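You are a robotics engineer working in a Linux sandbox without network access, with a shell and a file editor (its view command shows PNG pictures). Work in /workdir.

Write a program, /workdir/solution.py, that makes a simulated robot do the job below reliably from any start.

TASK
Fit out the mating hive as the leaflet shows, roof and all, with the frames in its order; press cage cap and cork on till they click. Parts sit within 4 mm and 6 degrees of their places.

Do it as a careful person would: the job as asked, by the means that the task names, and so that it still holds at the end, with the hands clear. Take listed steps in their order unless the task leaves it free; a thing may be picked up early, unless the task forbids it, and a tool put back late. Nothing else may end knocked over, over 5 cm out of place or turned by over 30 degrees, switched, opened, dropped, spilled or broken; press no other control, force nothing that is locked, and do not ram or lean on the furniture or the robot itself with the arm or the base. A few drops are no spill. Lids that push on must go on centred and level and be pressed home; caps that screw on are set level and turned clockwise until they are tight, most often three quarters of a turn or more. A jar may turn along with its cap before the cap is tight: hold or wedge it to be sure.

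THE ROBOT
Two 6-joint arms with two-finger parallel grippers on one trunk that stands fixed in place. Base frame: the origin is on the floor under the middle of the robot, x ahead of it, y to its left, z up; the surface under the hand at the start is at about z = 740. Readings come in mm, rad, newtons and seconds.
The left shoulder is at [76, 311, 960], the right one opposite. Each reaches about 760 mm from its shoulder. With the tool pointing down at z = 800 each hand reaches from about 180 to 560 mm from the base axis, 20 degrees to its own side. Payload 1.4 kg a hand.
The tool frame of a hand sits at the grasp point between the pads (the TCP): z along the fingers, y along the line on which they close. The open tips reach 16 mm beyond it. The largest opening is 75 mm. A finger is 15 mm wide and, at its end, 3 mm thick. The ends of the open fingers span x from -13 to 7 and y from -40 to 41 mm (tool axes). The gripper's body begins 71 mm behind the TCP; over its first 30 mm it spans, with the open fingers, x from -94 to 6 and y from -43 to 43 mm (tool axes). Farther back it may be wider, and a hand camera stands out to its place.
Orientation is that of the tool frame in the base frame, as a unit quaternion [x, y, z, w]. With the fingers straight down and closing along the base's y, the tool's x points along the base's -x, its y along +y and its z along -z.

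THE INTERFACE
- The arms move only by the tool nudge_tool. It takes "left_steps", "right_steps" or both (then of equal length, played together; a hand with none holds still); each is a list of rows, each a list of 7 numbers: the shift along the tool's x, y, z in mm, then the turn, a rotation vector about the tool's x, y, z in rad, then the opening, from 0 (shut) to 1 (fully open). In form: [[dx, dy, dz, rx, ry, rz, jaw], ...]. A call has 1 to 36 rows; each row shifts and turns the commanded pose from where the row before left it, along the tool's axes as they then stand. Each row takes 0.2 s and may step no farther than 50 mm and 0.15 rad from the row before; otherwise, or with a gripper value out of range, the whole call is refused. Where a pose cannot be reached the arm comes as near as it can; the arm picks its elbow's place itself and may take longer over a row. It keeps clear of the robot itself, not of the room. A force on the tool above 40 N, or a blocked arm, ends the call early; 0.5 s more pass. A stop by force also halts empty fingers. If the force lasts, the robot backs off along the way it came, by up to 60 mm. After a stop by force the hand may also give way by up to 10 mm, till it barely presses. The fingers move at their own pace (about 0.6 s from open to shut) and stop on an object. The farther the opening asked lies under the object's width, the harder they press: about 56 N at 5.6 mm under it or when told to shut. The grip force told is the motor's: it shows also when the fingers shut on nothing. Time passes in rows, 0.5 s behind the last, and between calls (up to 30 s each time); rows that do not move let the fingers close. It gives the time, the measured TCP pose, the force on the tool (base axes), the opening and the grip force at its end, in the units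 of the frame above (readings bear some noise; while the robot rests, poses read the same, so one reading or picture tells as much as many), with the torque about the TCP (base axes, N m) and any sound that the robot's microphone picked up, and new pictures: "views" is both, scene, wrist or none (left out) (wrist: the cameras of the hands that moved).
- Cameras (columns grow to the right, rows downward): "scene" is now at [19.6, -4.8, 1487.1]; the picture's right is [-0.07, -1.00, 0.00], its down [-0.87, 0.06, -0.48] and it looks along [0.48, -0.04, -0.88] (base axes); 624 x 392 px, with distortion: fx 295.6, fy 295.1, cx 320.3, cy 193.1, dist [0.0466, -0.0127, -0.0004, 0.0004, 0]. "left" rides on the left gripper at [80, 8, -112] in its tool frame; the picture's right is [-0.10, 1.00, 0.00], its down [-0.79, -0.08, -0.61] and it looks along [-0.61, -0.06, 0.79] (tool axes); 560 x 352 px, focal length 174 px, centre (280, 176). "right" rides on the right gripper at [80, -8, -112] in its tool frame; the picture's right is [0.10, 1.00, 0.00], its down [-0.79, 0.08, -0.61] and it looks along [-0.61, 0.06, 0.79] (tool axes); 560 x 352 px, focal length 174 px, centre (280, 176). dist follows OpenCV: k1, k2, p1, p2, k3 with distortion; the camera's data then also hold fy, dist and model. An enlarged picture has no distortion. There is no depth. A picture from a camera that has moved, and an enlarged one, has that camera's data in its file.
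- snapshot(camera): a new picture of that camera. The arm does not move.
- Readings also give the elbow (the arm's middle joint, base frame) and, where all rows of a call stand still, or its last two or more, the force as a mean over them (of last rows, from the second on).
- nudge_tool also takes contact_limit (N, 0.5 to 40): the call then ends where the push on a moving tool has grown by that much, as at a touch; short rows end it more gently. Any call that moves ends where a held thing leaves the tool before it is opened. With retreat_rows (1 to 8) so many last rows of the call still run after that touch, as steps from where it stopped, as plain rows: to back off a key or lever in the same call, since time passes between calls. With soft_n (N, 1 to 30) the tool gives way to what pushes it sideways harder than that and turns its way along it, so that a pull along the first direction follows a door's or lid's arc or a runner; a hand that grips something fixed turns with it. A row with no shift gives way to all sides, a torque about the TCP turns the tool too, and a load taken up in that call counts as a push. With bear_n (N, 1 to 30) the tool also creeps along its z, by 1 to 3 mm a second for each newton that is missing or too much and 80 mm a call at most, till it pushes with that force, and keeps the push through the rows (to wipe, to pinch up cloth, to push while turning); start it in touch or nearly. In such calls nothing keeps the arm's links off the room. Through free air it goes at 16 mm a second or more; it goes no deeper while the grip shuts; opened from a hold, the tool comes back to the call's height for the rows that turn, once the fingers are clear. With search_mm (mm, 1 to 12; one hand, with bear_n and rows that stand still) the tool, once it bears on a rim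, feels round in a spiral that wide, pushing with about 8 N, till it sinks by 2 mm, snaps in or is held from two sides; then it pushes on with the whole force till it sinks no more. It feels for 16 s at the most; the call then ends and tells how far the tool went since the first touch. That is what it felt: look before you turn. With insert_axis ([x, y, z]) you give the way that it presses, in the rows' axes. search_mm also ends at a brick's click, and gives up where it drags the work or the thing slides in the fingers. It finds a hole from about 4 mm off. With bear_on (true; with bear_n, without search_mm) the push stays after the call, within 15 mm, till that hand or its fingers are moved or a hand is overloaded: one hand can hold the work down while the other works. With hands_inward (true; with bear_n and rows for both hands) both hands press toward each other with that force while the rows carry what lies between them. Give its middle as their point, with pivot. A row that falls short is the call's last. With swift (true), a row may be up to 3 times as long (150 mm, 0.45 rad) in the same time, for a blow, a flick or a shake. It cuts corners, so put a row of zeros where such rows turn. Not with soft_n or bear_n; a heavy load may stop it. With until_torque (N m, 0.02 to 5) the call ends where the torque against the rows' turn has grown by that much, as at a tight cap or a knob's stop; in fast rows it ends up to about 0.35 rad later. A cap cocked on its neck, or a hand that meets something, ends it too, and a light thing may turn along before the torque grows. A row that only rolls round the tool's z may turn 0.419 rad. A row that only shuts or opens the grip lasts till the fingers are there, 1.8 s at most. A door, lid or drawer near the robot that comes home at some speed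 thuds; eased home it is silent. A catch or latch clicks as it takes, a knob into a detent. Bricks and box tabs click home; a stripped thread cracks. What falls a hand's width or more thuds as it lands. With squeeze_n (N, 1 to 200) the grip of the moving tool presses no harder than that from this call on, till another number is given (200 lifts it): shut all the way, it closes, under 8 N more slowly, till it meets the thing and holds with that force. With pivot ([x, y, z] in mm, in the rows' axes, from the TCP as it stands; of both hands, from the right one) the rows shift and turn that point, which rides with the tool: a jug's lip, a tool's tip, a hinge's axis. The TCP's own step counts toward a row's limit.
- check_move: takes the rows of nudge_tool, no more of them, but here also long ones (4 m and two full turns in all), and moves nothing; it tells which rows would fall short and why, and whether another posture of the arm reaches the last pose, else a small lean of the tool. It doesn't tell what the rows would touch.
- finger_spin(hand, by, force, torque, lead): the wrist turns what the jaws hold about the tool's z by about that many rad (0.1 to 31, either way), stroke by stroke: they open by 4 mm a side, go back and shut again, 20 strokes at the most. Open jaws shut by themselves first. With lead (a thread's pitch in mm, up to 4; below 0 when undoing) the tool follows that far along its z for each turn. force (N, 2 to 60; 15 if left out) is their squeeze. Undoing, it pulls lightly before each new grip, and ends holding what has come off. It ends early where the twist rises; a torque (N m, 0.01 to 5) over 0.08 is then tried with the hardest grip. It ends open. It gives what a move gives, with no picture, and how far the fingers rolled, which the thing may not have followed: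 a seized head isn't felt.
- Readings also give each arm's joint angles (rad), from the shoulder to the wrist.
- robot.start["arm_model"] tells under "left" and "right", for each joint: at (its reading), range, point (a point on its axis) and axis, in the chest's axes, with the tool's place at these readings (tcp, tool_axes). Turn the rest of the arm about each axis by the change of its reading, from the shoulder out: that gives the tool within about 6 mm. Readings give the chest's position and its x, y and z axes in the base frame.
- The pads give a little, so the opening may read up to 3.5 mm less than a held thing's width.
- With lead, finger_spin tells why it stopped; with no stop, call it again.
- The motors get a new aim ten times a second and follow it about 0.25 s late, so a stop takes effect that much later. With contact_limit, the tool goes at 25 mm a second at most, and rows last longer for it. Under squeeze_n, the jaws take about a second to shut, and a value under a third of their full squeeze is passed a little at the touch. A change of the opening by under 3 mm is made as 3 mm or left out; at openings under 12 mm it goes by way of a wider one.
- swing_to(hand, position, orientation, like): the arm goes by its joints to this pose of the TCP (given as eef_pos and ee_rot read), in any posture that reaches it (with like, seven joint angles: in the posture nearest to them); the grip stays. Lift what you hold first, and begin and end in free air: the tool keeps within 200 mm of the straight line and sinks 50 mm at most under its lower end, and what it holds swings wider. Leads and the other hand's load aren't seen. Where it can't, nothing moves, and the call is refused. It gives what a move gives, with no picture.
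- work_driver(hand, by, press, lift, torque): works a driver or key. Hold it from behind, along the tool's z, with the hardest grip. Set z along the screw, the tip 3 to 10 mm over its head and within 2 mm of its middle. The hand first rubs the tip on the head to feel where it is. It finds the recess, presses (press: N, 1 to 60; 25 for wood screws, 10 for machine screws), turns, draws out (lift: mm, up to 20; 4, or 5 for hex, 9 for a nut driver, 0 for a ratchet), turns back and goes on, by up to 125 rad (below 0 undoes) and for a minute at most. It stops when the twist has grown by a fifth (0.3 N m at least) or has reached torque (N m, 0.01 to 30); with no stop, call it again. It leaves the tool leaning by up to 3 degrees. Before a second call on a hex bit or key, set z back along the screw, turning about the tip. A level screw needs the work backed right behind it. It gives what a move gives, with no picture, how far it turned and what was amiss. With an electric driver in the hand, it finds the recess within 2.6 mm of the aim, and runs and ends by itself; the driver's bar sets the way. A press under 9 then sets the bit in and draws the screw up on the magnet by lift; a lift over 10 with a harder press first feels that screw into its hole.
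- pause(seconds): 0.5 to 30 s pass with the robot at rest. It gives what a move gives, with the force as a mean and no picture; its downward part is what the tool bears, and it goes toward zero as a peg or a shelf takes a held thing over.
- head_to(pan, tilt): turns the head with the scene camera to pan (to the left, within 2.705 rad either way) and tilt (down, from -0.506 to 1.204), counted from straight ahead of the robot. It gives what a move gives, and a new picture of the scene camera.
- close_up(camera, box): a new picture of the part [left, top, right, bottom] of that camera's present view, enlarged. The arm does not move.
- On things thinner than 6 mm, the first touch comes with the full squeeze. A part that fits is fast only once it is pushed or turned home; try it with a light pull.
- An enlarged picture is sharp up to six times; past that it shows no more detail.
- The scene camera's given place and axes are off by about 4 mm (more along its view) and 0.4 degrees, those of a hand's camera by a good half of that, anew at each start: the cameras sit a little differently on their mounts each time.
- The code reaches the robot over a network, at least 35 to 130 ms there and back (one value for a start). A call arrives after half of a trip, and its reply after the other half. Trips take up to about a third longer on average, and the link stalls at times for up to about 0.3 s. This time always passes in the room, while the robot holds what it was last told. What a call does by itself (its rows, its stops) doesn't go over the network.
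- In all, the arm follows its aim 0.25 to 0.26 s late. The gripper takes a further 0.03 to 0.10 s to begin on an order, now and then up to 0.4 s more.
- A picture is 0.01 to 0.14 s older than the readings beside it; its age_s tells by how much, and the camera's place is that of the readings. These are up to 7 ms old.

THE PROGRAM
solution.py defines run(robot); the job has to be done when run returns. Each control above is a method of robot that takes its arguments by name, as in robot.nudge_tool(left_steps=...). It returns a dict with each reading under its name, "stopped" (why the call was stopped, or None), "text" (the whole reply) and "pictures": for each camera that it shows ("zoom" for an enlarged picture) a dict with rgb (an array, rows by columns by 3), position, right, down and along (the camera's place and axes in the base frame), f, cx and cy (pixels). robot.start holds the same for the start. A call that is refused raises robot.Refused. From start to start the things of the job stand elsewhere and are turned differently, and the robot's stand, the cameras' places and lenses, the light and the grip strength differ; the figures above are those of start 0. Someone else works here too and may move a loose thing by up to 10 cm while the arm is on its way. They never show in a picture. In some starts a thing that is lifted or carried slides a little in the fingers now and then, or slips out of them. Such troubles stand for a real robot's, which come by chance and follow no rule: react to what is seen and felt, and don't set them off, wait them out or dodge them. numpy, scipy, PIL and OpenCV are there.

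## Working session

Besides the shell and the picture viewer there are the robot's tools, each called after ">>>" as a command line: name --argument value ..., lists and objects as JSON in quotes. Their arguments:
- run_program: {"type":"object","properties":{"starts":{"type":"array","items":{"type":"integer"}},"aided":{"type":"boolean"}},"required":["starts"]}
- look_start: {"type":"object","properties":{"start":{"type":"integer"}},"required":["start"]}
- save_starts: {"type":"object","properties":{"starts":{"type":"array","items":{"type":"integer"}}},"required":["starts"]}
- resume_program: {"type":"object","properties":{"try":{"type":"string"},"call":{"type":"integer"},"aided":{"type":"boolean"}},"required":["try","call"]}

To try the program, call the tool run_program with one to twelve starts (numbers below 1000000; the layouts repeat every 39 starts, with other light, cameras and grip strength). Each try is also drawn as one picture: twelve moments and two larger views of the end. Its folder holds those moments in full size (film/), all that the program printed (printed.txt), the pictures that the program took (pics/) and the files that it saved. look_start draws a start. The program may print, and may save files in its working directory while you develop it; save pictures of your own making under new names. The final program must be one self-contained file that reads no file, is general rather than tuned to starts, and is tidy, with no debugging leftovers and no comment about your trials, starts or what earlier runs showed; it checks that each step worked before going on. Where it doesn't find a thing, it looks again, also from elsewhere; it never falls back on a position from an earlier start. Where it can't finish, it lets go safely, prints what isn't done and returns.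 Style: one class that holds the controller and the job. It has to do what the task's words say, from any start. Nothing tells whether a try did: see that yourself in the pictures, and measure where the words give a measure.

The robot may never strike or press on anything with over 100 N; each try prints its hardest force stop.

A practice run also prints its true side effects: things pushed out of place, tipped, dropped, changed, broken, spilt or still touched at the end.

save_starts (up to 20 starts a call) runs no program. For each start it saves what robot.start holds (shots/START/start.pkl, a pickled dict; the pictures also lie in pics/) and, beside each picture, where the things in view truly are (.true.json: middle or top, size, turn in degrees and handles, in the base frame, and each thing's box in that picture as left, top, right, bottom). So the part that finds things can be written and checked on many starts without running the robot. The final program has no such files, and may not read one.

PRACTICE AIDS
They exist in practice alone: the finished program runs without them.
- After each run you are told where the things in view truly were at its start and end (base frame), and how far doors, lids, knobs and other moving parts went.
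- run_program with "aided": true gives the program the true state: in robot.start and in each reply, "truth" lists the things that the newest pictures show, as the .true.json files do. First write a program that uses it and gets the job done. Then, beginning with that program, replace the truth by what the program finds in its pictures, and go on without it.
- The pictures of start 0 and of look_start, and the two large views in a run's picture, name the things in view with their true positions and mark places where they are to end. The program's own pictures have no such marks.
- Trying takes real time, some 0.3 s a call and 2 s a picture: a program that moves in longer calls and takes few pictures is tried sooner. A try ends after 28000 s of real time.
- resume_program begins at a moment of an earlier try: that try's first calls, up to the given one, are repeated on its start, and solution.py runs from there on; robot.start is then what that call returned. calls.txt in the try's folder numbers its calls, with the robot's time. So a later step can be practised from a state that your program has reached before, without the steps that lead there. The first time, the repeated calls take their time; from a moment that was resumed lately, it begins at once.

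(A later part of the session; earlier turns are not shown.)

```bash
cd /workdir; cat src/50_find.py
```

```text
# ---------------------------------------------------------------- finding things in pictures

TABLE_AREA, FAR_SIDE = ((520, 0), (350, 620)), ((900, 0), (220, 400))  # the middle and half the size of where things lie
TABLE_HALF = np.array([363, 658, 0])
HANGING = TABLE + 10  # the foot of what hangs in the rack
FAIR, SURE = 0.3, 0.52  # credits of a find


def colour_odds(tone, paint, side):
    """Log odds that a tone is that of a paint on a level or an upright face, and not background."""
    def density(middle, spread):
        return np.exp(-0.5 * (((tone - middle) / spread) ** 2).sum(-1)) / np.prod(spread, axis=-1)

    background = 0.7 * density(PAINT_TONES[0], PAINT_SPREADS[0]) + 40
    own = density(PAINT_TONES[paint] + np.multiply.outer(side, SIDE_SHADE), PAINT_SPREADS[paint])
    return np.log(own / background + 0.15).clip(max=2)


def faces(view, bodies, thing, count):
    """Points spread over what shows of a body's faces: where, their paint, and whether they are upright."""
    corners = project(view, carry(thing.at, thing.shape.hull))[0].clip(-2000, 3000)
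    steps = np.arange(8 * count)[:, None] * [0.7549, 0.5698] % 1
    rays = rays_of(view, corners.min(0) + steps * np.ptp(corners, axis=0))
    rays = rays[cast(view.at[:3, 3], rays, [thing])[1] == 0][:count]
    far, who, paint, normal = cast(view.at[:3, 3], rays, [thing] + [other for other in bodies if other is not thing])
    points = view.at[:3, 3] + far[:, None] * rays
    seen = (who == 0) & in_sight(view, points)
    return Record(points=points[seen], paint=paint[seen], side=normal[seen, 2] < 0.5, share=seen.sum() / max(len(rays), 1))


def balanced(values, groups):
    """A mean that falls steeply where any one group's values are low."""
    counts = np.bincount(np.array(groups, int))
    means = (np.bincount(np.array(groups, int), values) + 0.1) / (counts + 1)
    return np.prod(means ** (counts / max(len(groups), 1))) * len(groups) / (len(groups) + 3)


def proof(views, bodies, thing):
    """How well the views bear a body out: by edges and by colour (each about 0 to 1), and how much of it shows."""
    edges, runs, colours, paints, share = [], [], [], [], 0
    others = [other for other in bodies if other is not thing]
    for number, view in enumerate(views):
        marks, face = outline(view, bodies, [thing], 120), faces(view, bodies, thing, 150)
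        if len(marks.points) and len(face.points):
            beside = [cast(view.at[:3, 3], rays_of(view, marks.pixels + side * marks.across), others)[1] for side in (-3, 3)]
            own = beside[0] == beside[1]
            places, weights = crossings(view, marks, 4)
            edges += list((weights * np.exp(-0.5 * places ** 2 / (1 + (0.6 * marks.scale[:, None]) ** 2))).max(1)[own])
            runs += list(4 * number + np.round(np.arctan2(*marks.across[own].T) * 4 / np.pi) % 4)
            seen = tones(sample(view.image, project(view, face.points)[0])) - view.table
            off = (seen - PAINT_TONES[face.paint] - np.outer(face.side, SIDE_SHADE)) / PAINT_SPREADS[face.paint]
            colours += list(1 / (1 + ((off ** 2).mean(1) / 3) ** 2))
            paints += list(face.paint)
            share = max(share, face.share)
    return Record(edges=balanced(edges, runs), colour=balanced(colours, paints), share=share)


def uncovered(view, known, above):
    """A mask of the pixels that show neither the robot nor known bodies; of the rack and its frames, only above a height."""
    covered = np.ones(view.size[::-1], np.uint8)
    covered[1:-1, 1:-1] = 0
    for thing in known:
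        lowest = above if thing.kind in ("rack", *FRAMES) else 0
        for corners in (carry(thing.at, part.corners) for part in thing.shape.pieces):
            pixels, depth = project(view, corners.clip([-np.inf, -np.inf, lowest]))
            if depth.min() > 5 and corners[:, 2].max() > lowest:
                cv2.fillConvexPoly(covered, cv2.convexHull(pixels.round().astype(np.int32)), 1)
    for pixel, depth, radius in zip(*project(view, view.blind[:, :3]), view.blind[:, 3]):
        if depth > radius:
            cv2.circle(covered, tuple(int(v) for v in pixel), int(radius * view.f / depth), 1, -1)
    return 1 - cv2.dilate(covered, np.ones((5, 5), np.uint8))


def resized(view, factor):
    image = cv2.resize(view.image, None, fx=factor, fy=factor, interpolation=cv2.INTER_AREA)
    return Record(**{**vars(view), "image": image, "f": view.f * factor, "centre": (view.centre + 0.5) * factor - 0.5,
                     "size": np.array(image.shape[1::-1])})


def evened(view, known):
    """A view with the shadows on the table evened out, and a map of how much of it looks like table."""
    small = resized(view, min(1, (view.at[2, 3] - TABLE) / view.f / 3))
    tone, free = tones(small.image) - view.table, uncovered(small, known, TABLE)
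    weight = np.exp(-0.5 * ((tone[..., 1:] / [0.05, 0.08]) ** 2).sum(-1)) * free * (np.abs(tone[..., 0] + 0.6) < 1)
    light, weight, free = (cv2.resize(cv2.GaussianBlur(np.float32(plane), (0, 0), 12), tuple(view.size))
                           for plane in (weight * tone[..., 0], weight, free))
    shade = (light / (weight + 0.02)).clip(max=0)[..., None]
    return Record(**{**vars(view), "image": np.float32((view.image + 8) * np.exp(-shade) - 8),
                     "table_share": (weight + 0.02) / (free + 0.02)})


def unexpected(view, known):
    """A mask of the pixels that don't look like the known body that should show there."""
    pixels = np.indices(view.size[::-1]).reshape(2, -1)[::-1].T
    _, who, paint, normal = cast(view.at[:3, 3], rays_of(view, pixels), known)
    off = (tones(view.image).reshape(-1, 3) - view.table - tone_of(paint, normal)) / PAINT_SPREADS[paint]
    odd = np.uint8((who >= 0) & ((off ** 2).mean(1) > 2.5)).reshape(view.size[::-1])
    return cv2.dilate(cv2.erode(odd, np.ones((3, 3), np.uint8)), np.ones((11, 11), np.uint8)) * uncovered(view, [], 0)


def heights_at(places, known):
    """The level of the table, or of the known body on it, at some places."""
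    eye = np.r_[places.mean(0), 2e4]
    return (eye[2] - cast(eye, unit(np.c_[places, np.full(len(places), TABLE + 50)] - eye), known)[0]).clip(TABLE)


def landing_heights(kind, known, near, reach):
    """A function that tells how far above the table a thing would come to lie, in an attitude and at some spots."""
    ends, size = SHAPES[kind].edges[:, :2], int(max(reach) + np.linalg.norm(SHAPES[kind].half)) // 3 + 4
    cells = np.indices((2 * size, 2 * size)).reshape(2, -1).T
    relief = cv2.erode(np.float32(heights_at(near + 3 * (cells - size), known)).reshape(2 * size, -1), np.ones((3, 3), np.uint8))
    dice = np.random.default_rng(0)
    ends, shares = ends[dice.integers(len(ends), size=50)], dice.uniform(size=(50, 1))
    own = np.r_[dice.permutation(SHAPES[kind].hull)[:16], shares * ends[:, 0] + (1 - shares) * ends[:, 1]]

    def landing(turned, spots):
        points = carry(turned, own)
        row, column = (np.int32((points[:, k, None] + spots[:, k] - near[k]) / 3 + size + 0.5) for k in (0, 1))
        return (relief[row, column] - points[:, 2:]).max(0).clip(0)
    return landing


def clues(view, known, top, spots, fallen):
    """A coarse copy of a view, with its tones and its edges by direction; blank where a thing can't show."""
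    small = resized(view, min(1, 0.7 * np.median(np.linalg.norm(spots - view.at[:3, 3], axis=1)) / view.f))
    small.free = uncovered(small, known, top) | (unexpected(small, known) if fallen else 0)
    small.tone = np.float32(tones(small.image) - view.table)
    gx, gy = (cv2.Sobel(small.tone * np.float32([1, 2, 2]), -1, *order) / 4 for order in ((1, 0), (0, 1)))
    xx, yy, xy = (gx * gx).sum(-1), (gy * gy).sum(-1), (gx * gy).sum(-1)
    strength, angle = np.sqrt(xx + yy), np.arctan2(2 * xy, xx - yy)
    strength = strength ** 2 / (strength ** 2 + 0.015) * small.free
    small.edges = [strength * np.exp(3 * np.cos(angle - k * np.float32(np.pi / 4)) - 3) for k in range(8)]
    return small


def candidates(view, known, kind, rests, near, reach, fallen):
    """The poses, resting in one of the given ways within reach of a place, in the order in which they suit a view.

    A fallen thing may lie on known bodies.
    """
    form = SHAPES[kind]
    radius, middle = np.linalg.norm(form.half), carry(rests[0], form.middle)
    step = np.clip(radius / 11, 3, 9)
    spots = np.array(list(product(*[np.arange(c - r, c + r + 1, step) for c, r in zip(near, reach)], [0])))
    pixels, depth = project(view, spots + middle)
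    border = radius * view.f / depth.clip(40)[:, None] / 2
    open_table = (sample(view.table_share, pixels) > 0.15) & (gaps(np.c_[spots + middle, 0 * depth], known, 1.0) > 0)
    spots = spots[(depth > 40) & ((pixels > -border) & (pixels < view.size + border)).all(1) & (open_table | fallen | (radius > 70))]
    if not len(spots):
        return
    small = clues(view, known, carry(rests[0], form.hull)[:, 2].max() - 8, spots + middle, fallen)
    landing = fallen and landing_heights(kind, known, near, reach)
    disc = cv2.getStructuringElement(cv2.MORPH_ELLIPSE, (int(0.6 * step) * 2 + 1,) * 2)
    maps = [cv2.blur(cv2.dilate(edge, disc), (3, 3)) for edge in small.edges]
    clutter = 0.12 + 0.8 * np.mean(maps, axis=0)
    maps = [2 * (edge - clutter) * small.free for edge in maps]
    paints = sorted({part.paint for part in form.pieces})
    maps += [0.5 * colour_odds(small.tone, paint, side) * small.free for paint in paints for side in (0, 1)]
    maps, (height, width) = np.array(maps, np.float32).ravel(), small.free.shape
    lens = np.array([[small.f, 0, small.centre[0] + 0.5], [0, small.f, small.centre[1] + 0.5], [0, 0, 1]])
    lens, eye, found = lens @ view.at[:3, :3].T, view.at[:3, 3], []
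    sight = eye - spots - middle
    cells = np.round(unit(sight)[:, :2] / 0.35) @ [1, 100]
    for rest in rests:
        sweep = full_turn(kind, rest)
        yaws = np.linspace(0, sweep, int(np.ceil(sweep * radius / step / 1.5)), endpoint=False)
        patterns = {}
        for cell in np.unique(cells):
            here = spots[cells == cell]
            toward = unit(sight[cells == cell].mean(0))
            for yaw in yaws:
                key = round(wrap(np.arctan2(toward[1], toward[0]) - yaw) / 0.4), round(np.arcsin(toward[2]) / 0.25)
                if key not in patterns:
                    patterns[key] = pattern(kind, rest, key[0] * 0.4, key[1] * 0.25)
                marks, face = patterns[key]
                turned = spin(Z, yaw)
                if fallen:
                    here[:, 2] = landing(turned @ rest, here)
                base = np.float32((here - eye) @ lens.T)
                ends = project(small, carry(turned, np.array([marks[0], marks[0] + marks[1]])) + here.mean(0))[0]
                layer = np.r_[np.round(np.arctan2(*(ends[1] - ends[0]).T[::-1]) * 8 / np.pi + 4) % 8,
                              8 + 2 * np.searchsorted(paints, face.paint) + face.side].astype(np.int32)
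                own = np.float32(carry(turned, np.r_[marks[0], face.points]) @ lens.T)
                nearness = 1 / np.maximum(own[:, 2:] + base[:, 2], 1)
                column, row = (((own[:, k, None] + base[:, k]) * nearness).clip(0, size - 1).astype(np.int32)
                               for k, size in enumerate((width, height)))
                score = maps.take(row * width + column + (layer * height * width)[:, None]).mean(0)
                for _ in range(3):
                    peak = here[score.argmax()].copy()
                    found.append((score.max(), peak, turned @ rest))
                    score[np.abs(here[:, 0] - peak[0]) + np.abs(here[:, 1] - peak[1]) < 4 * step] = 0
    best = []
    for score, spot, turned in sorted(found, key=lambda entry: -entry[0])[:300]:
        at = pose(spot) @ turned
        if score > 0.02 and all(mismatch(kind, at, other) > 2.5 * step for other in best) and fits_in(kind, at, known, 2 * step):
            best.append(at)
            yield at


def fits_in(kind, at, known, overlap):
    """Whether a thing in a pose reaches no farther than so much into the known things."""
    form = SHAPES[kind]
    core = (form.middles + (form.halves - overlap).clip(0) * np.array(list(product((-1, 0, 1), repeat=3)))[:, None]).reshape(-1, 3)
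    return (gaps(np.c_[carry(at, core), np.zeros(len(core))], known, 1.0) < -overlap / 3).mean() < 0.08


def pattern(kind, rest, azimuth, elevation):
    """Some edge points (with their directions) and face points of a resting thing, as seen from a direction."""
    thing = body(kind, rest)
    toward = np.array([np.cos(azimuth) * np.cos(elevation), np.sin(azimuth) * np.cos(elevation), np.sin(elevation)])
    view = Record(at=frame_of(carry(rest, thing.shape.middle) + 700 * toward, np.cross(toward, [0.01, 0, 1]), -toward),
                  f=1400, centre=np.full(2, 1000.0), size=np.full(2, 2000), blind=np.zeros((0, 4)))
    marks = outline(view, [thing], [thing], 60)
    some = np.linspace(0, len(marks.points) - 1, 40).astype(int)
    return (marks.points[some], marks.tangents[some]), faces(view, [thing], thing, 24)


def mismatch(kind, first, second):
    """How far the corners of a thing lie apart in two poses, allowing for its symmetry."""
    hull = SHAPES[kind].hull
    return np.linalg.norm(carry(first @ likenesses(kind), hull) - carry(second, hull), axis=-1).max(-1).min()


def on_table(thing, shift, turn):
    """The play of a thing that may slide and turn on its support."""
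    return [thing], freedoms(pose(carry(thing.at, thing.shape.middle)), [shift, shift, 0, 0, 0, turn])


def in_the_air(thing, shift, turn):
    """The play of a thing that may also be tilted or raised."""
    return [thing], freedoms(pose(middle_of(thing)), [shift] * 3 + [turn] * 3)


def tried(views, known, kind, at, play, turn):
    """A thing fitted to views from a first pose, with its proof; None if there is no room for it there."""
    thing = body(kind, at)
    fit(views, known + [thing], [thing], [play(thing, 4, turn)], stages=(0, 1))
    thing.proof = proof(views, known + [thing], thing)
    return thing if fits_in(kind, thing.at, known, 6) and corners_of(thing)[:, 2].min() > TABLE - 4 else None


def search(views, known, kind, rests, near, reach, fallen=False):
    """The best supported pose of a thing near a place, with its proof; None if nothing there resembles it."""
    views, found = [evened(view, known) for view in views], []
    for view in views:
        for rank, at in zip(range(16), candidates(view, known, kind, rests, near, reach, fallen)):
            if rank > 4 and any(found) and credit(best_of(found).proof) > SURE:
                break
            found.append(tried(views, known, kind, at, on_table, 5 / np.linalg.norm(SHAPES[kind].half)))
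            propped = fallen and tried(views, known, kind, at, in_the_air, 10 * DEG)
            if propped:
                propped.proof.edges *= 0.85
                found.append(propped)
    return best_of(found)


def best_of(finds):
    return max(filter(None, finds), key=lambda thing: credit(thing.proof), default=None)


def credit(shown):
    return shown.edges * shown.colour ** 0.5 * min(1, 0.5 + shown.share)


def find(views, known, kind):
    """Looks all over the table for a thing as it usually stands; frames and feeder may hang in the rack."""
    frames = [thing.at[:2, 3] for thing in known if thing.kind in FRAMES and not thing.base]
    row = (np.mean(frames, axis=0), (125, 125)) if frames else TABLE_AREA
    if kind in FRAMES:
        top = search(views, known, kind + " top", [pose(HANGING * Z)], *row)
        return top and Record(**vars(body(kind, top.at)), proof=top.proof)
    for rack in (thing for thing in known if thing.kind == "rack" and kind == "feeder"):
        found = search(views, known, kind, [pose(HANGING * Z)], rack.at[:2, 3], (130, 130))
        if found and credit(found.proof) > FAIR and (np.abs(carry(inverse(rack.at), found.at[:3, 3])[:2]) < [115, 25]).all():
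            return found
    return search(views, known, kind, rests_of(kind)[:1], *{"rack": row, "leaflet": FAR_SIDE}.get(kind, TABLE_AREA))


def find_table(view):
    """The lines (outward normal and offset) that bound the table's top, whose outline parts the colours best."""
    sides = np.array([X, Y, -X, -Y])
    outward = np.repeat(sides, 30, axis=0)
    rim = (outward + np.cross(Z, outward) * np.tile(np.linspace(-0.95, 0.95, 30), 4)[:, None]) * TABLE_HALF
    places = np.array(list(product(range(450, 820, 6), range(-240, 241, 6), [TABLE], np.arange(-4, 5, 2) * DEG)))
    tops = pose(places[:, :3], np.outer(places[:, 3], Z))
    inner, outer = (tones(sample(view.image, project(view, carry(tops, rim + off * outward))[0])) for off in (-8, 8))
    top = tops[np.linalg.norm((inner - outer) * [1, 3, 3], axis=-1).clip(max=0.5).mean(1).argmax()]
    normals = sides @ top[:3, :3].T
    return np.c_[normals[:, :2], -normals @ top[:3, 3] - np.abs(sides) @ TABLE_HALF]


def visible(view, bodies, points):
    offsets = points - view.at[:3, 3]
    return in_sight(view, points) & (cast(view.at[:3, 3], unit(offsets), bodies)[0] > np.linalg.norm(offsets, axis=1) - 1)


def sharpness(view, bodies, points):
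    """How well (0 to 1) a view would show small things at some points."""
    return visible(view, bodies, points) * (1.3 * view.f / np.linalg.norm(points - view.at[:3, 3], axis=1)).clip(max=1)


def choose_viewpoint(arm, points, needs, obstacles, dice):
    """The tool pose from which a hand's camera shows the neediest points best, and its merit."""
    tips = dice.uniform((220, -600, 850), (660, 600, 1020), (4000, 3))
    azimuths = np.arctan2(*(tips - shoulder(arm.hand)).T[1::-1])
    tools = (pose(tips) @ spin(Z, azimuths) @ spin(Y, np.pi - dice.uniform(-0.3, 0.8, len(tips)))
             @ spin(Z, dice.uniform(-1.6, 1.6, len(tips))))
    tools = tools[solve(arm.hand, tools)[1] > 0.25][:600]
    hands = carry_balls(tools, hand_balls(arm.hand, arm.opening))
    balls = np.concatenate([hands, arm_balls(arm.hand, solve(arm.hand, tools)[0])[:, 3:]], 1)
    clear = np.flatnonzero((gaps(balls, obstacles, 50.0).min(1) > 45) & (off_robot(balls) > 25))
    views = [Record(**{**vars(arm.lens), "at": tools[k] @ arm.mount, "blind": hands[k, :2 * len(FINGER)]}) for k in clear]
    likely = np.argsort([-needs @ sharpness(view, [], points) for view in views])[:60]
    merit, best = max((needs @ sharpness(views[k], obstacles, points), k) for k in likely)
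    return Record(arm=arm, tool=tools[clear[best]], merit=merit)
```

```bash
cd /workdir; cat src/60_plan.py
```

```text
# ---------------------------------------------------------------- clearances

ROBOT = body("robot", pose())


def gaps(balls, bodies, far=40.0):
    """Distance from each ball to the nearest body, up to a limit."""
    flat = np.array(balls.reshape(-1, 4).T, np.float32, order="C")
    points, radii, least = flat[:3], flat[3], np.full(flat.shape[1], far, np.float32)
    for thing in bodies:
        form, corners = thing.shape, np.float32(corners_of(thing))[..., None]
        near = np.flatnonzero(np.maximum(corners.min(0) - points, points - corners.max(0)).max(0) < least + radii)
        if len(near):
            local = np.float32(thing.at[:3, :3].T @ (points[:, near] - thing.at[:3, 3:]))
            offsets = np.abs(local[:, None] - np.float32(form.middles.T[..., None]))
            offsets[0, form.round] = np.hypot(offsets[0, form.round], offsets[1, form.round])
            offsets[1, form.round] = 0
            outside = offsets - np.float32(form.halves.T[..., None])
            distance = np.sqrt((np.maximum(outside, 0) ** 2).sum(0)) + np.minimum(outside.max(0), 0)
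            least[near] = np.minimum(least[near], distance.min(0) - radii[near])
    return least.reshape(balls.shape[:-1])


def over_table(balls):
    return (balls[..., 2] - balls[..., 3] - TABLE).min(-1)


def off_table(points, ground):
    """How far points reach beyond the lines that bound the table's top."""
    return (points[..., :2] @ ground[:, :2].T + ground[:, 2]).max((-1, -2))


def off_robot(balls):
    """How far the balls stay from where the robot's guard against itself begins."""
    return gaps(np.concatenate([balls[..., :3], balls[..., 3:].clip(20)], -1), [ROBOT]).min(-1)


@cache
def filling(kind):
    """Balls that fill a thing's outline."""
    form = SHAPES[kind]
    counts = np.ceil(2 * form.half / np.clip(form.half.max() / 3.5, 12, 30)).astype(int)
    cell = form.half / counts
    middles = np.array(list(product(*[np.linspace(-h, h, n) for h, n in zip(form.half - cell, counts)]))) + form.middle
    balls = np.c_[middles, np.full(len(middles), 0.8 * np.linalg.norm(cell))]
    return balls[gaps(balls, [body(kind, pose())]) < 0]


# ---------------------------------------------------------------- grasps

def all_round(middle, width, cost):
    return [(middle, np.array([np.cos(a), np.sin(a), 0]), width, cost) for a in np.arange(6) * np.pi / 6]


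# Where the fingers may pinch a thing: the middle, the line of closing, the width, and how poor a hold it is.
FRAME_PINCHES = [((0, 0, 87), X, 19, 0), ((0, 22, 87), X, 19, 1.5), ((0, 67, 89), Z, 10, 5), ((0, 54, 50), X, 19, 6)]
PINCHES = {
    "box": ([((x, 0, 120), X, 14.4, 0) for x in (-111.8, 111.8)]
            + [((x, y, 110), Y, 14.5, 1) for x in (-80, -10, 75) for y in (-72.7, 72.7)]),
    "guard": ([((0, -17, 47), X, 12, 0), ((0, -21, 52), X, 12, 0.5)]
              + [((side * x, -2, z), Y, 4, 0.5) for x, z in ((22, 46), (31, 38), (32, 48)) for side in (1, -1)]),
    "landing board": [((0, -30, 19), X, 14, 0), ((0, -30, 19), Y, 14, 0.3)],
    "foundation frame": FRAME_PINCHES, "brood frame": FRAME_PINCHES, "honey frame": FRAME_PINCHES,
    "feeder": [((0, 0, 84), X, 46, 0), ((21.25, 0, 82), X, 3.5, 0.5), ((21.25, -20, 82), X, 3.5, 1.5),
               ((21.25, 20, 82), X, 3.5, 1.5), ((0, 66, 89), Z, 10, 4)],
    "float": all_round((0, 0, 78), 11.4, 0) + all_round((0, 0, 40), 11.4, 1),
    "crown board": [((x, 0, 18), Y, 11, abs(x) / 20) for x in (-25, 0, 25)],
    "cage": ([((0, 0, 62), X, 18, 0), ((0, 13, 62), X, 18, 1), ((0, 0, 62), Y, 40, 0.5), ((0, 10, 40), X, 12, 1),
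              ((0, 0, 30), Y, 34, 1)] + all_round((0, 0, 69), 11.4, 1)),
    "cap": [((0, 0, 8), X, 19, 0), ((0, 0, 6), Z, 12, 1)],
    "cork": [((0, 0, 18), X, 35.6, 0), ((0, 0, 12), Z, 24, 1)],
    "roof": [((0, 0, 57), Y, 17, 0), ((14, 0, 57), Y, 17, 2)]}
PAD = np.array([(x, 0, z, 0) for x in np.arange(-5, 6, 2) for z in np.arange(-5, 16, 2)], float)
SPARE_OPENINGS = np.array([9, 15, 26])
BACKING = pose(np.outer([0, 14, 32, 55], -Z))
HANDS = list(SIDE)
CAMERA_SIGHT = np.array([-0.58, 0, 0.81])
DETOUR = 6  # the cost of setting a thing down on its way


@cache
def grasps_of(kind):
    """Tool poses in a thing's own axes that pinch it well; those that its symmetry makes alike share a row."""
    options = []
    for middle, axis, width, cost in PINCHES[kind]:
        for angle, flip, shallow in product(np.arange(30) * 12 * DEG, (1, -1), (1, 6, 10, 13)):
            along = carry(spin(axis, angle), X if axis[2] else Z)
            options.append((frame_of(middle - shallow * along, flip * axis, along), width, cost))
    tools, widths, costs = (np.array(column) for column in zip(*options))
    itself = [body(kind, pose())]
    own = gaps(carry_balls(tools[:, None] @ BACKING, hand_balls("left", widths[:, None] + 8)), itself, 4.0).min((1, 2))
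    pads = PAD + np.multiply.outer(widths[:, None] / 2 - 1.2, [0, 1, 0, 0])
    area = 4 * (gaps(carry_balls(tools, pads), itself, 1.0) < 0).sum(1)
    keep = (own > 2) & (area >= 36)
    tools = likenesses(kind) @ tools[keep, None]
    return Record(tools=tools.reshape(-1, 4, 4), alike=tools.shape[1], widths=np.repeat(widths[keep], tools.shape[1]),
                  costs=np.repeat(costs[keep] + (4 - own[keep]) / 2 + 130 / area[keep], tools.shape[1]))


def shun(kind, tool):
    """Makes the grasps dearer that resemble one which has failed."""
    grasps = grasps_of(kind)
    offsets = inverse(tool) @ grasps.tools
    near = np.exp(-(turn_of(offsets) ** 2).sum(1) / 0.3 ** 2 - (offsets[:, :3, 3] ** 2).sum(1) / 15 ** 2)
    grasps.costs = grasps.costs + 3 * np.repeat(near.reshape(-1, grasps.alike).max(1), grasps.alike)


def strain(room):
    """The cost of coming close to a joint's limit."""
    return np.where(room > 0.05, 2 * ((0.3 - room).clip(0) / 0.2) ** 2 + ((0.12 - room).clip(0) / 0.03) ** 2, np.inf)


def crowding(margin):
    """The cost of coming close to another thing."""
    return np.where(margin > 1, ((8 - margin).clip(0) / 4) ** 2, np.inf)


def awkwardness(tools):
    """The cost of fingers that lean, and of a camera that looks at them from low down."""
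    return 1 + tools[..., 2, 2] + 7 * (0.6 + tools[..., 2, :3] @ CAMERA_SIGHT).clip(0)


def rough_costs(grasps, ways):
    """For each way (poses of a thing, from its rest outward), hand and grasp: a cost that heeds only reach and table."""
    costs, heights = np.full((len(ways), 2, len(grasps.tools)), np.inf), {}
    for row, way in zip(costs, ways):
        level = way[0, 2].round(3).tobytes()
        if level not in heights:
            heights[level] = over_table(carry_balls(way[0] @ grasps.tools, hand_balls("left", grasps.widths + 9)))
        above = np.flatnonzero(heights[level] > 0.5)
        for side, hand in enumerate(HANDS):
            some = above[solve(hand, way[0] @ grasps.tools[above])[1] > 0.05]
            tools = np.array([way[0] @ grasps.tools[some] @ BACKING[-1], *(way[[0, -1], None] @ grasps.tools[some])])
            row[side, some] = strain(solve(hand, tools)[1].min(0)) + grasps.costs[some] + awkwardness(tools[1])
    return costs


def exact_costs(tools, widths, way, hand, obstacles):
    """What nearness to other things adds to the cost of some grasps, and the best opening for each."""
    empty, laden = way[0] @ tools[:, None] @ BACKING, way @ tools[:, None]
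    q, room = solve(hand, np.concatenate([empty, laden], 1))
    links = arm_balls(hand, q)[..., 4:, :]

    def hands(poses, spare):
        return carry_balls(poses, hand_balls(hand, widths[:, None] + spare))

    def clearance(balls):
        return gaps(balls, obstacles, 13.0).min((1, 2))

    margins = np.array([np.minimum(clearance(hands(empty, spare)), spare / 2) for spare in SPARE_OPENINGS])
    margin = np.minimum(margins.max(0), np.minimum(clearance(hands(laden, 0)), clearance(links) - 4))
    own = off_robot(np.concatenate([hands(np.concatenate([empty, laden], 1), 9), links], 2)).min(1)
    allowed = (own > 3) & (room.min(1) > 0.05) & (over_table(links).min(1) > 10)
    spare = SPARE_OPENINGS[(margins + 0.02 * SPARE_OPENINGS[:, None]).argmax(0)]
    return np.where(allowed, crowding(margin) + ((40 - own).clip(0) / 10) ** 2, np.inf), widths + spare


def refine(costs, openings, merits, grasps, way, obstacles):
    """Makes the most promising rough costs (by hand and grasp) of a way exact; those then have an opening."""
    for side, hand in enumerate(HANDS):
        if not openings[side].any():
            some = np.flatnonzero(np.isfinite(costs[side]))
            balls = carry_balls(way[0] @ grasps.tools[some], hand_balls(hand, grasps.widths[some] + 9))
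            costs[side, some[(gaps(balls, obstacles, 2.0).min(1) < 1) | (off_robot(balls) < 3)]] = np.inf
    merits = np.where(openings > 0, np.inf, costs + merits)
    sides, best = np.unravel_index(np.argsort(merits, axis=None)[:min(30, np.isfinite(merits).sum())], merits.shape)
    for side in set(sides):
        some = best[sides == side]
        extra, openings[side, some] = exact_costs(grasps.tools[some], grasps.widths[some], way, HANDS[side], obstacles)
        costs[side, some] += extra


def best_hold(grasps, way, obstacles, priors=0.0):
    """The hand and grasp that suit a way best, given what each costs beforehand; None if none will do."""
    costs = rough_costs(grasps, [way])[0] + priors
    openings = np.zeros_like(costs)
    while np.isfinite(costs).any():
        side, index = np.unravel_index(costs.argmin(), costs.shape)
        if openings[side, index]:
            return Record(hand=HANDS[side], tool=grasps.tools[index], width=grasps.widths[index], leave=way, join=way,
                          openings=[openings[side, index]] * 2, cost=costs[side, index])
        refine(costs, openings, 0, grasps, way, obstacles)
    return None


def choose_moves(grasps, start, goals, stops, obstacles, ground):
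    """The best chain of moves that takes a thing from a way to one of the goals, if need be by some stops.

    Each move tells the hand, the grasp, the ways that it leaves and joins, and the opening at both.
    """
    def first_costs(some):
        risks = ((off_table(np.array([way[:1, :3, 3] for way in some]), ground) + 130).clip(0) / 50) ** 2
        return rough_costs(grasps, some).reshape(len(some), -1, grasps.alike) + risks[:, None, None]

    ways, count = [start, *goals], len(grasps.tools)
    ends, costs = np.arange(1, len(ways)), first_costs(ways)
    openings, moves, least = np.zeros_like(costs), None, np.inf

    def best_chain(length):
        layers = [np.array([0])] + [np.arange(ends[-1] + 1, len(ways))] * (length - 1) + [ends]
        least, reached, holding = costs.min(2), [np.zeros(1)], []
        for here, there in zip(layers, layers[1:]):
            holding.append((reached[-1][:, None] + least[here]).min(0))
            reached.append((holding[-1] + least[there]).min(1))
        row, chain = ends[reached[-1].argmin()], []
        for layer, held, before in zip(layers[-2::-1], holding[::-1], reached[-2::-1]):
            hold = (held + least[row]).argmin()
            chain.insert(0, (layer[(before + least[layer, hold]).argmin()], row, hold))
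            row = chain[0][0]
        return reached[-1].min(), chain

    def move(source, target, hold):
        options = [hold * grasps.alike + costs[row, hold].argmin() for row in (source, target)]
        first, second = (grasps.tools[option % count] for option in options)
        return Record(hand=HANDS[options[0] // count], tool=first, width=grasps.widths[options[0] % count],
                      leave=ways[source], join=ways[target] @ second @ inverse(first),
                      openings=[openings[row].ravel()[option] for row, option in zip((source, target), options)],
                      cost=costs[[source, target], hold].min(1).sum())

    for length in (1, 2, 3) if goals else ():
        if moves and least < costs[0].min() + costs[ends].min() + (DETOUR + 2.5) * (length - 1):
            break
        if length == 2:
            more = stops() if np.isfinite(costs[0]).any() and np.isfinite(costs[1:]).any() else []
            if not more:
                break
            ways, costs = ways + more, np.r_[costs, first_costs(more)]
            openings = np.r_[openings, np.zeros_like(costs[-len(more):])]
        for _ in range(120):
            total, chain = best_chain(length)
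            if total + DETOUR * (length - 1) >= least:
                break
            unsure = [(row, other) for *rows, hold in chain for row, other in (rows, rows[::-1])
                      if not openings[row, hold, costs[row, hold].argmin()]]
            if not unsure:
                moves, least = [move(*link) for link in chain], total + DETOUR * (length - 1)
            for row, other in unsure:
                merits = np.repeat(costs[other].min(1), grasps.alike).reshape(2, count)
                refine(costs[row].reshape(2, count), openings[row].reshape(2, count), merits, grasps, ways[row], obstacles)
    return moves


def lifting_way(kind, at, obstacles):
    """Poses straight up from a thing's rest till it is clear of what stands around it."""
    heights = np.arange(30, 160, 14)
    clear = gaps(carry_balls(pose(np.outer(heights, Z)) @ at, filling(kind)), obstacles).min(1) > 5
    return pose(np.outer(np.linspace(0, heights[clear.argmax()], 4), Z)) @ at


def free_stops(kind, rest, obstacles, kept_clear, ground):
    """Ways to set a thing down in one of its rests where the table is free."""
    spots = np.array(list(product(np.arange(230, 700, 20), np.arange(-660, 661, 20), [0])))
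    turned = spin(Z, np.arange(0, full_turn(kind, rest), 30 * DEG)) @ rest
    balls = carry_balls(pose(spots)[:, None] @ turned, filling(kind))
    room = np.minimum(gaps(balls, obstacles, 60.0).min(-1), gaps(balls, kept_clear, 60.0).min(-1) + 12)
    reach = np.min([np.abs(np.linalg.norm((spots - shoulder(hand))[:, :2], axis=1) - 400) for hand in HANDS], axis=0)
    merit = np.where((off_table(balls, ground) < -20) & (room > 15), room - (reach[:, None] - 80).clip(0) / 4, -np.inf)
    stops = []
    while np.isfinite(merit).any() and len(stops) < 200:
        best = merit.max(1).argmax()
        stops += [pose(np.outer([0, 12, 30], Z) + spots[best]) @ at for at in turned[np.isfinite(merit[best])]]
        merit[np.linalg.norm(spots - spots[best], axis=1) < 70] = -np.inf
    return stops


# ---------------------------------------------------------------- paths through free air

def span(hand, first, second):
    """A measure (mm) of the way between two postures."""
    levers = np.array([480, 480, 400, 330, 300, 260])
    return np.linalg.norm((first - second) * levers, axis=-1)


def find_path(hand, start, end, clearance, dice):
    """Postures from start to end whose straight joins keep clear; clearance gives the margin of postures."""
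    def clear(firsts, seconds):
        counts = (span(hand, firsts, seconds) / 18).astype(int) + 2
        join = np.repeat(np.arange(len(counts)), counts)
        shares = np.concatenate([np.linspace(0, 1, count) for count in counts])[:, None]
        postures = firsts[join] + shares * (seconds - firsts)[join]
        needed = np.minimum(*(margin + wanted / 140 * span(hand, postures, q) - 1.5 for margin, q in zip(at_ends, (start, end))))
        return np.bincount(join, clearance(postures) < needed.clip(max=wanted)) == 0

    def grow(tree):
        """Adds branches, mostly upward ones, to a list of paths."""
        stems = [tree[k] for k in dice.integers(len(tree), size=100)]
        tips = np.array([stem[-1] for stem in stems])
        tools, wander = forward(hand, tips), dice.uniform(0, 1, (100, 1)) ** 2
        turned = pose(turn=0.45 * wander * dice.normal(size=(100, 3))) @ tools
        turned[:, :3, 3] = tools[:, :3, 3] + 80 * wander * dice.normal(size=(100, 3)) + np.outer(dice.uniform(0, 180, 100), Z)
        postures, room = solve(hand, turned)
        postures[room < 0.06] = tips[room < 0.06] + 0.15 * dice.normal(size=((room < 0.06).sum(), 6))
        good = (solve(hand, forward(hand, postures))[1] > 0.06) & clear(tips, postures)
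        tree += [np.r_[stems[k], postures[[k]]] for k in np.flatnonzero(good)]

    def length(path):
        return span(hand, path[:-1], path[1:]).sum() + 40 * len(path)

    def shortened(path):
        skip = np.flatnonzero(clear(np.tile(path[0], (len(path) - 1, 1)), path[1:])).max(initial=0) + 1
        return np.r_[path[:1], shortened(path[skip:])] if skip < len(path) - 1 else path[[0, -1]]

    at_ends, outs, ins = clearance(np.array([start, end])), [start[None]], [end[None]]
    for wanted in (28, 28, 28, 28, 14, 14, 14, 7, 7, 7, 7):
        firsts, seconds = (np.array([path[-1] for path in tree]) for tree in (outs, ins))
        joins = span(hand, firsts[:, None], seconds)
        totals = np.add.outer(*([length(path) for path in tree] for tree in (outs, ins))) + joins
        some = np.r_[np.argsort(totals, axis=None)[:30], np.argsort(joins, axis=None)[:20], dice.permutation(joins.size)[:25]]
        for batch in np.array_split(sorted(set(some), key=totals.item), len(some) // 15 + 1):
            first, second = np.unravel_index(batch, totals.shape)
            for k in np.flatnonzero(clear(firsts[first], seconds[second]))[:1]:
                return shortened(np.r_[outs[first[k]], ins[second[k]][::-1]])
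        grow(outs)
        grow(ins)
    return None
```

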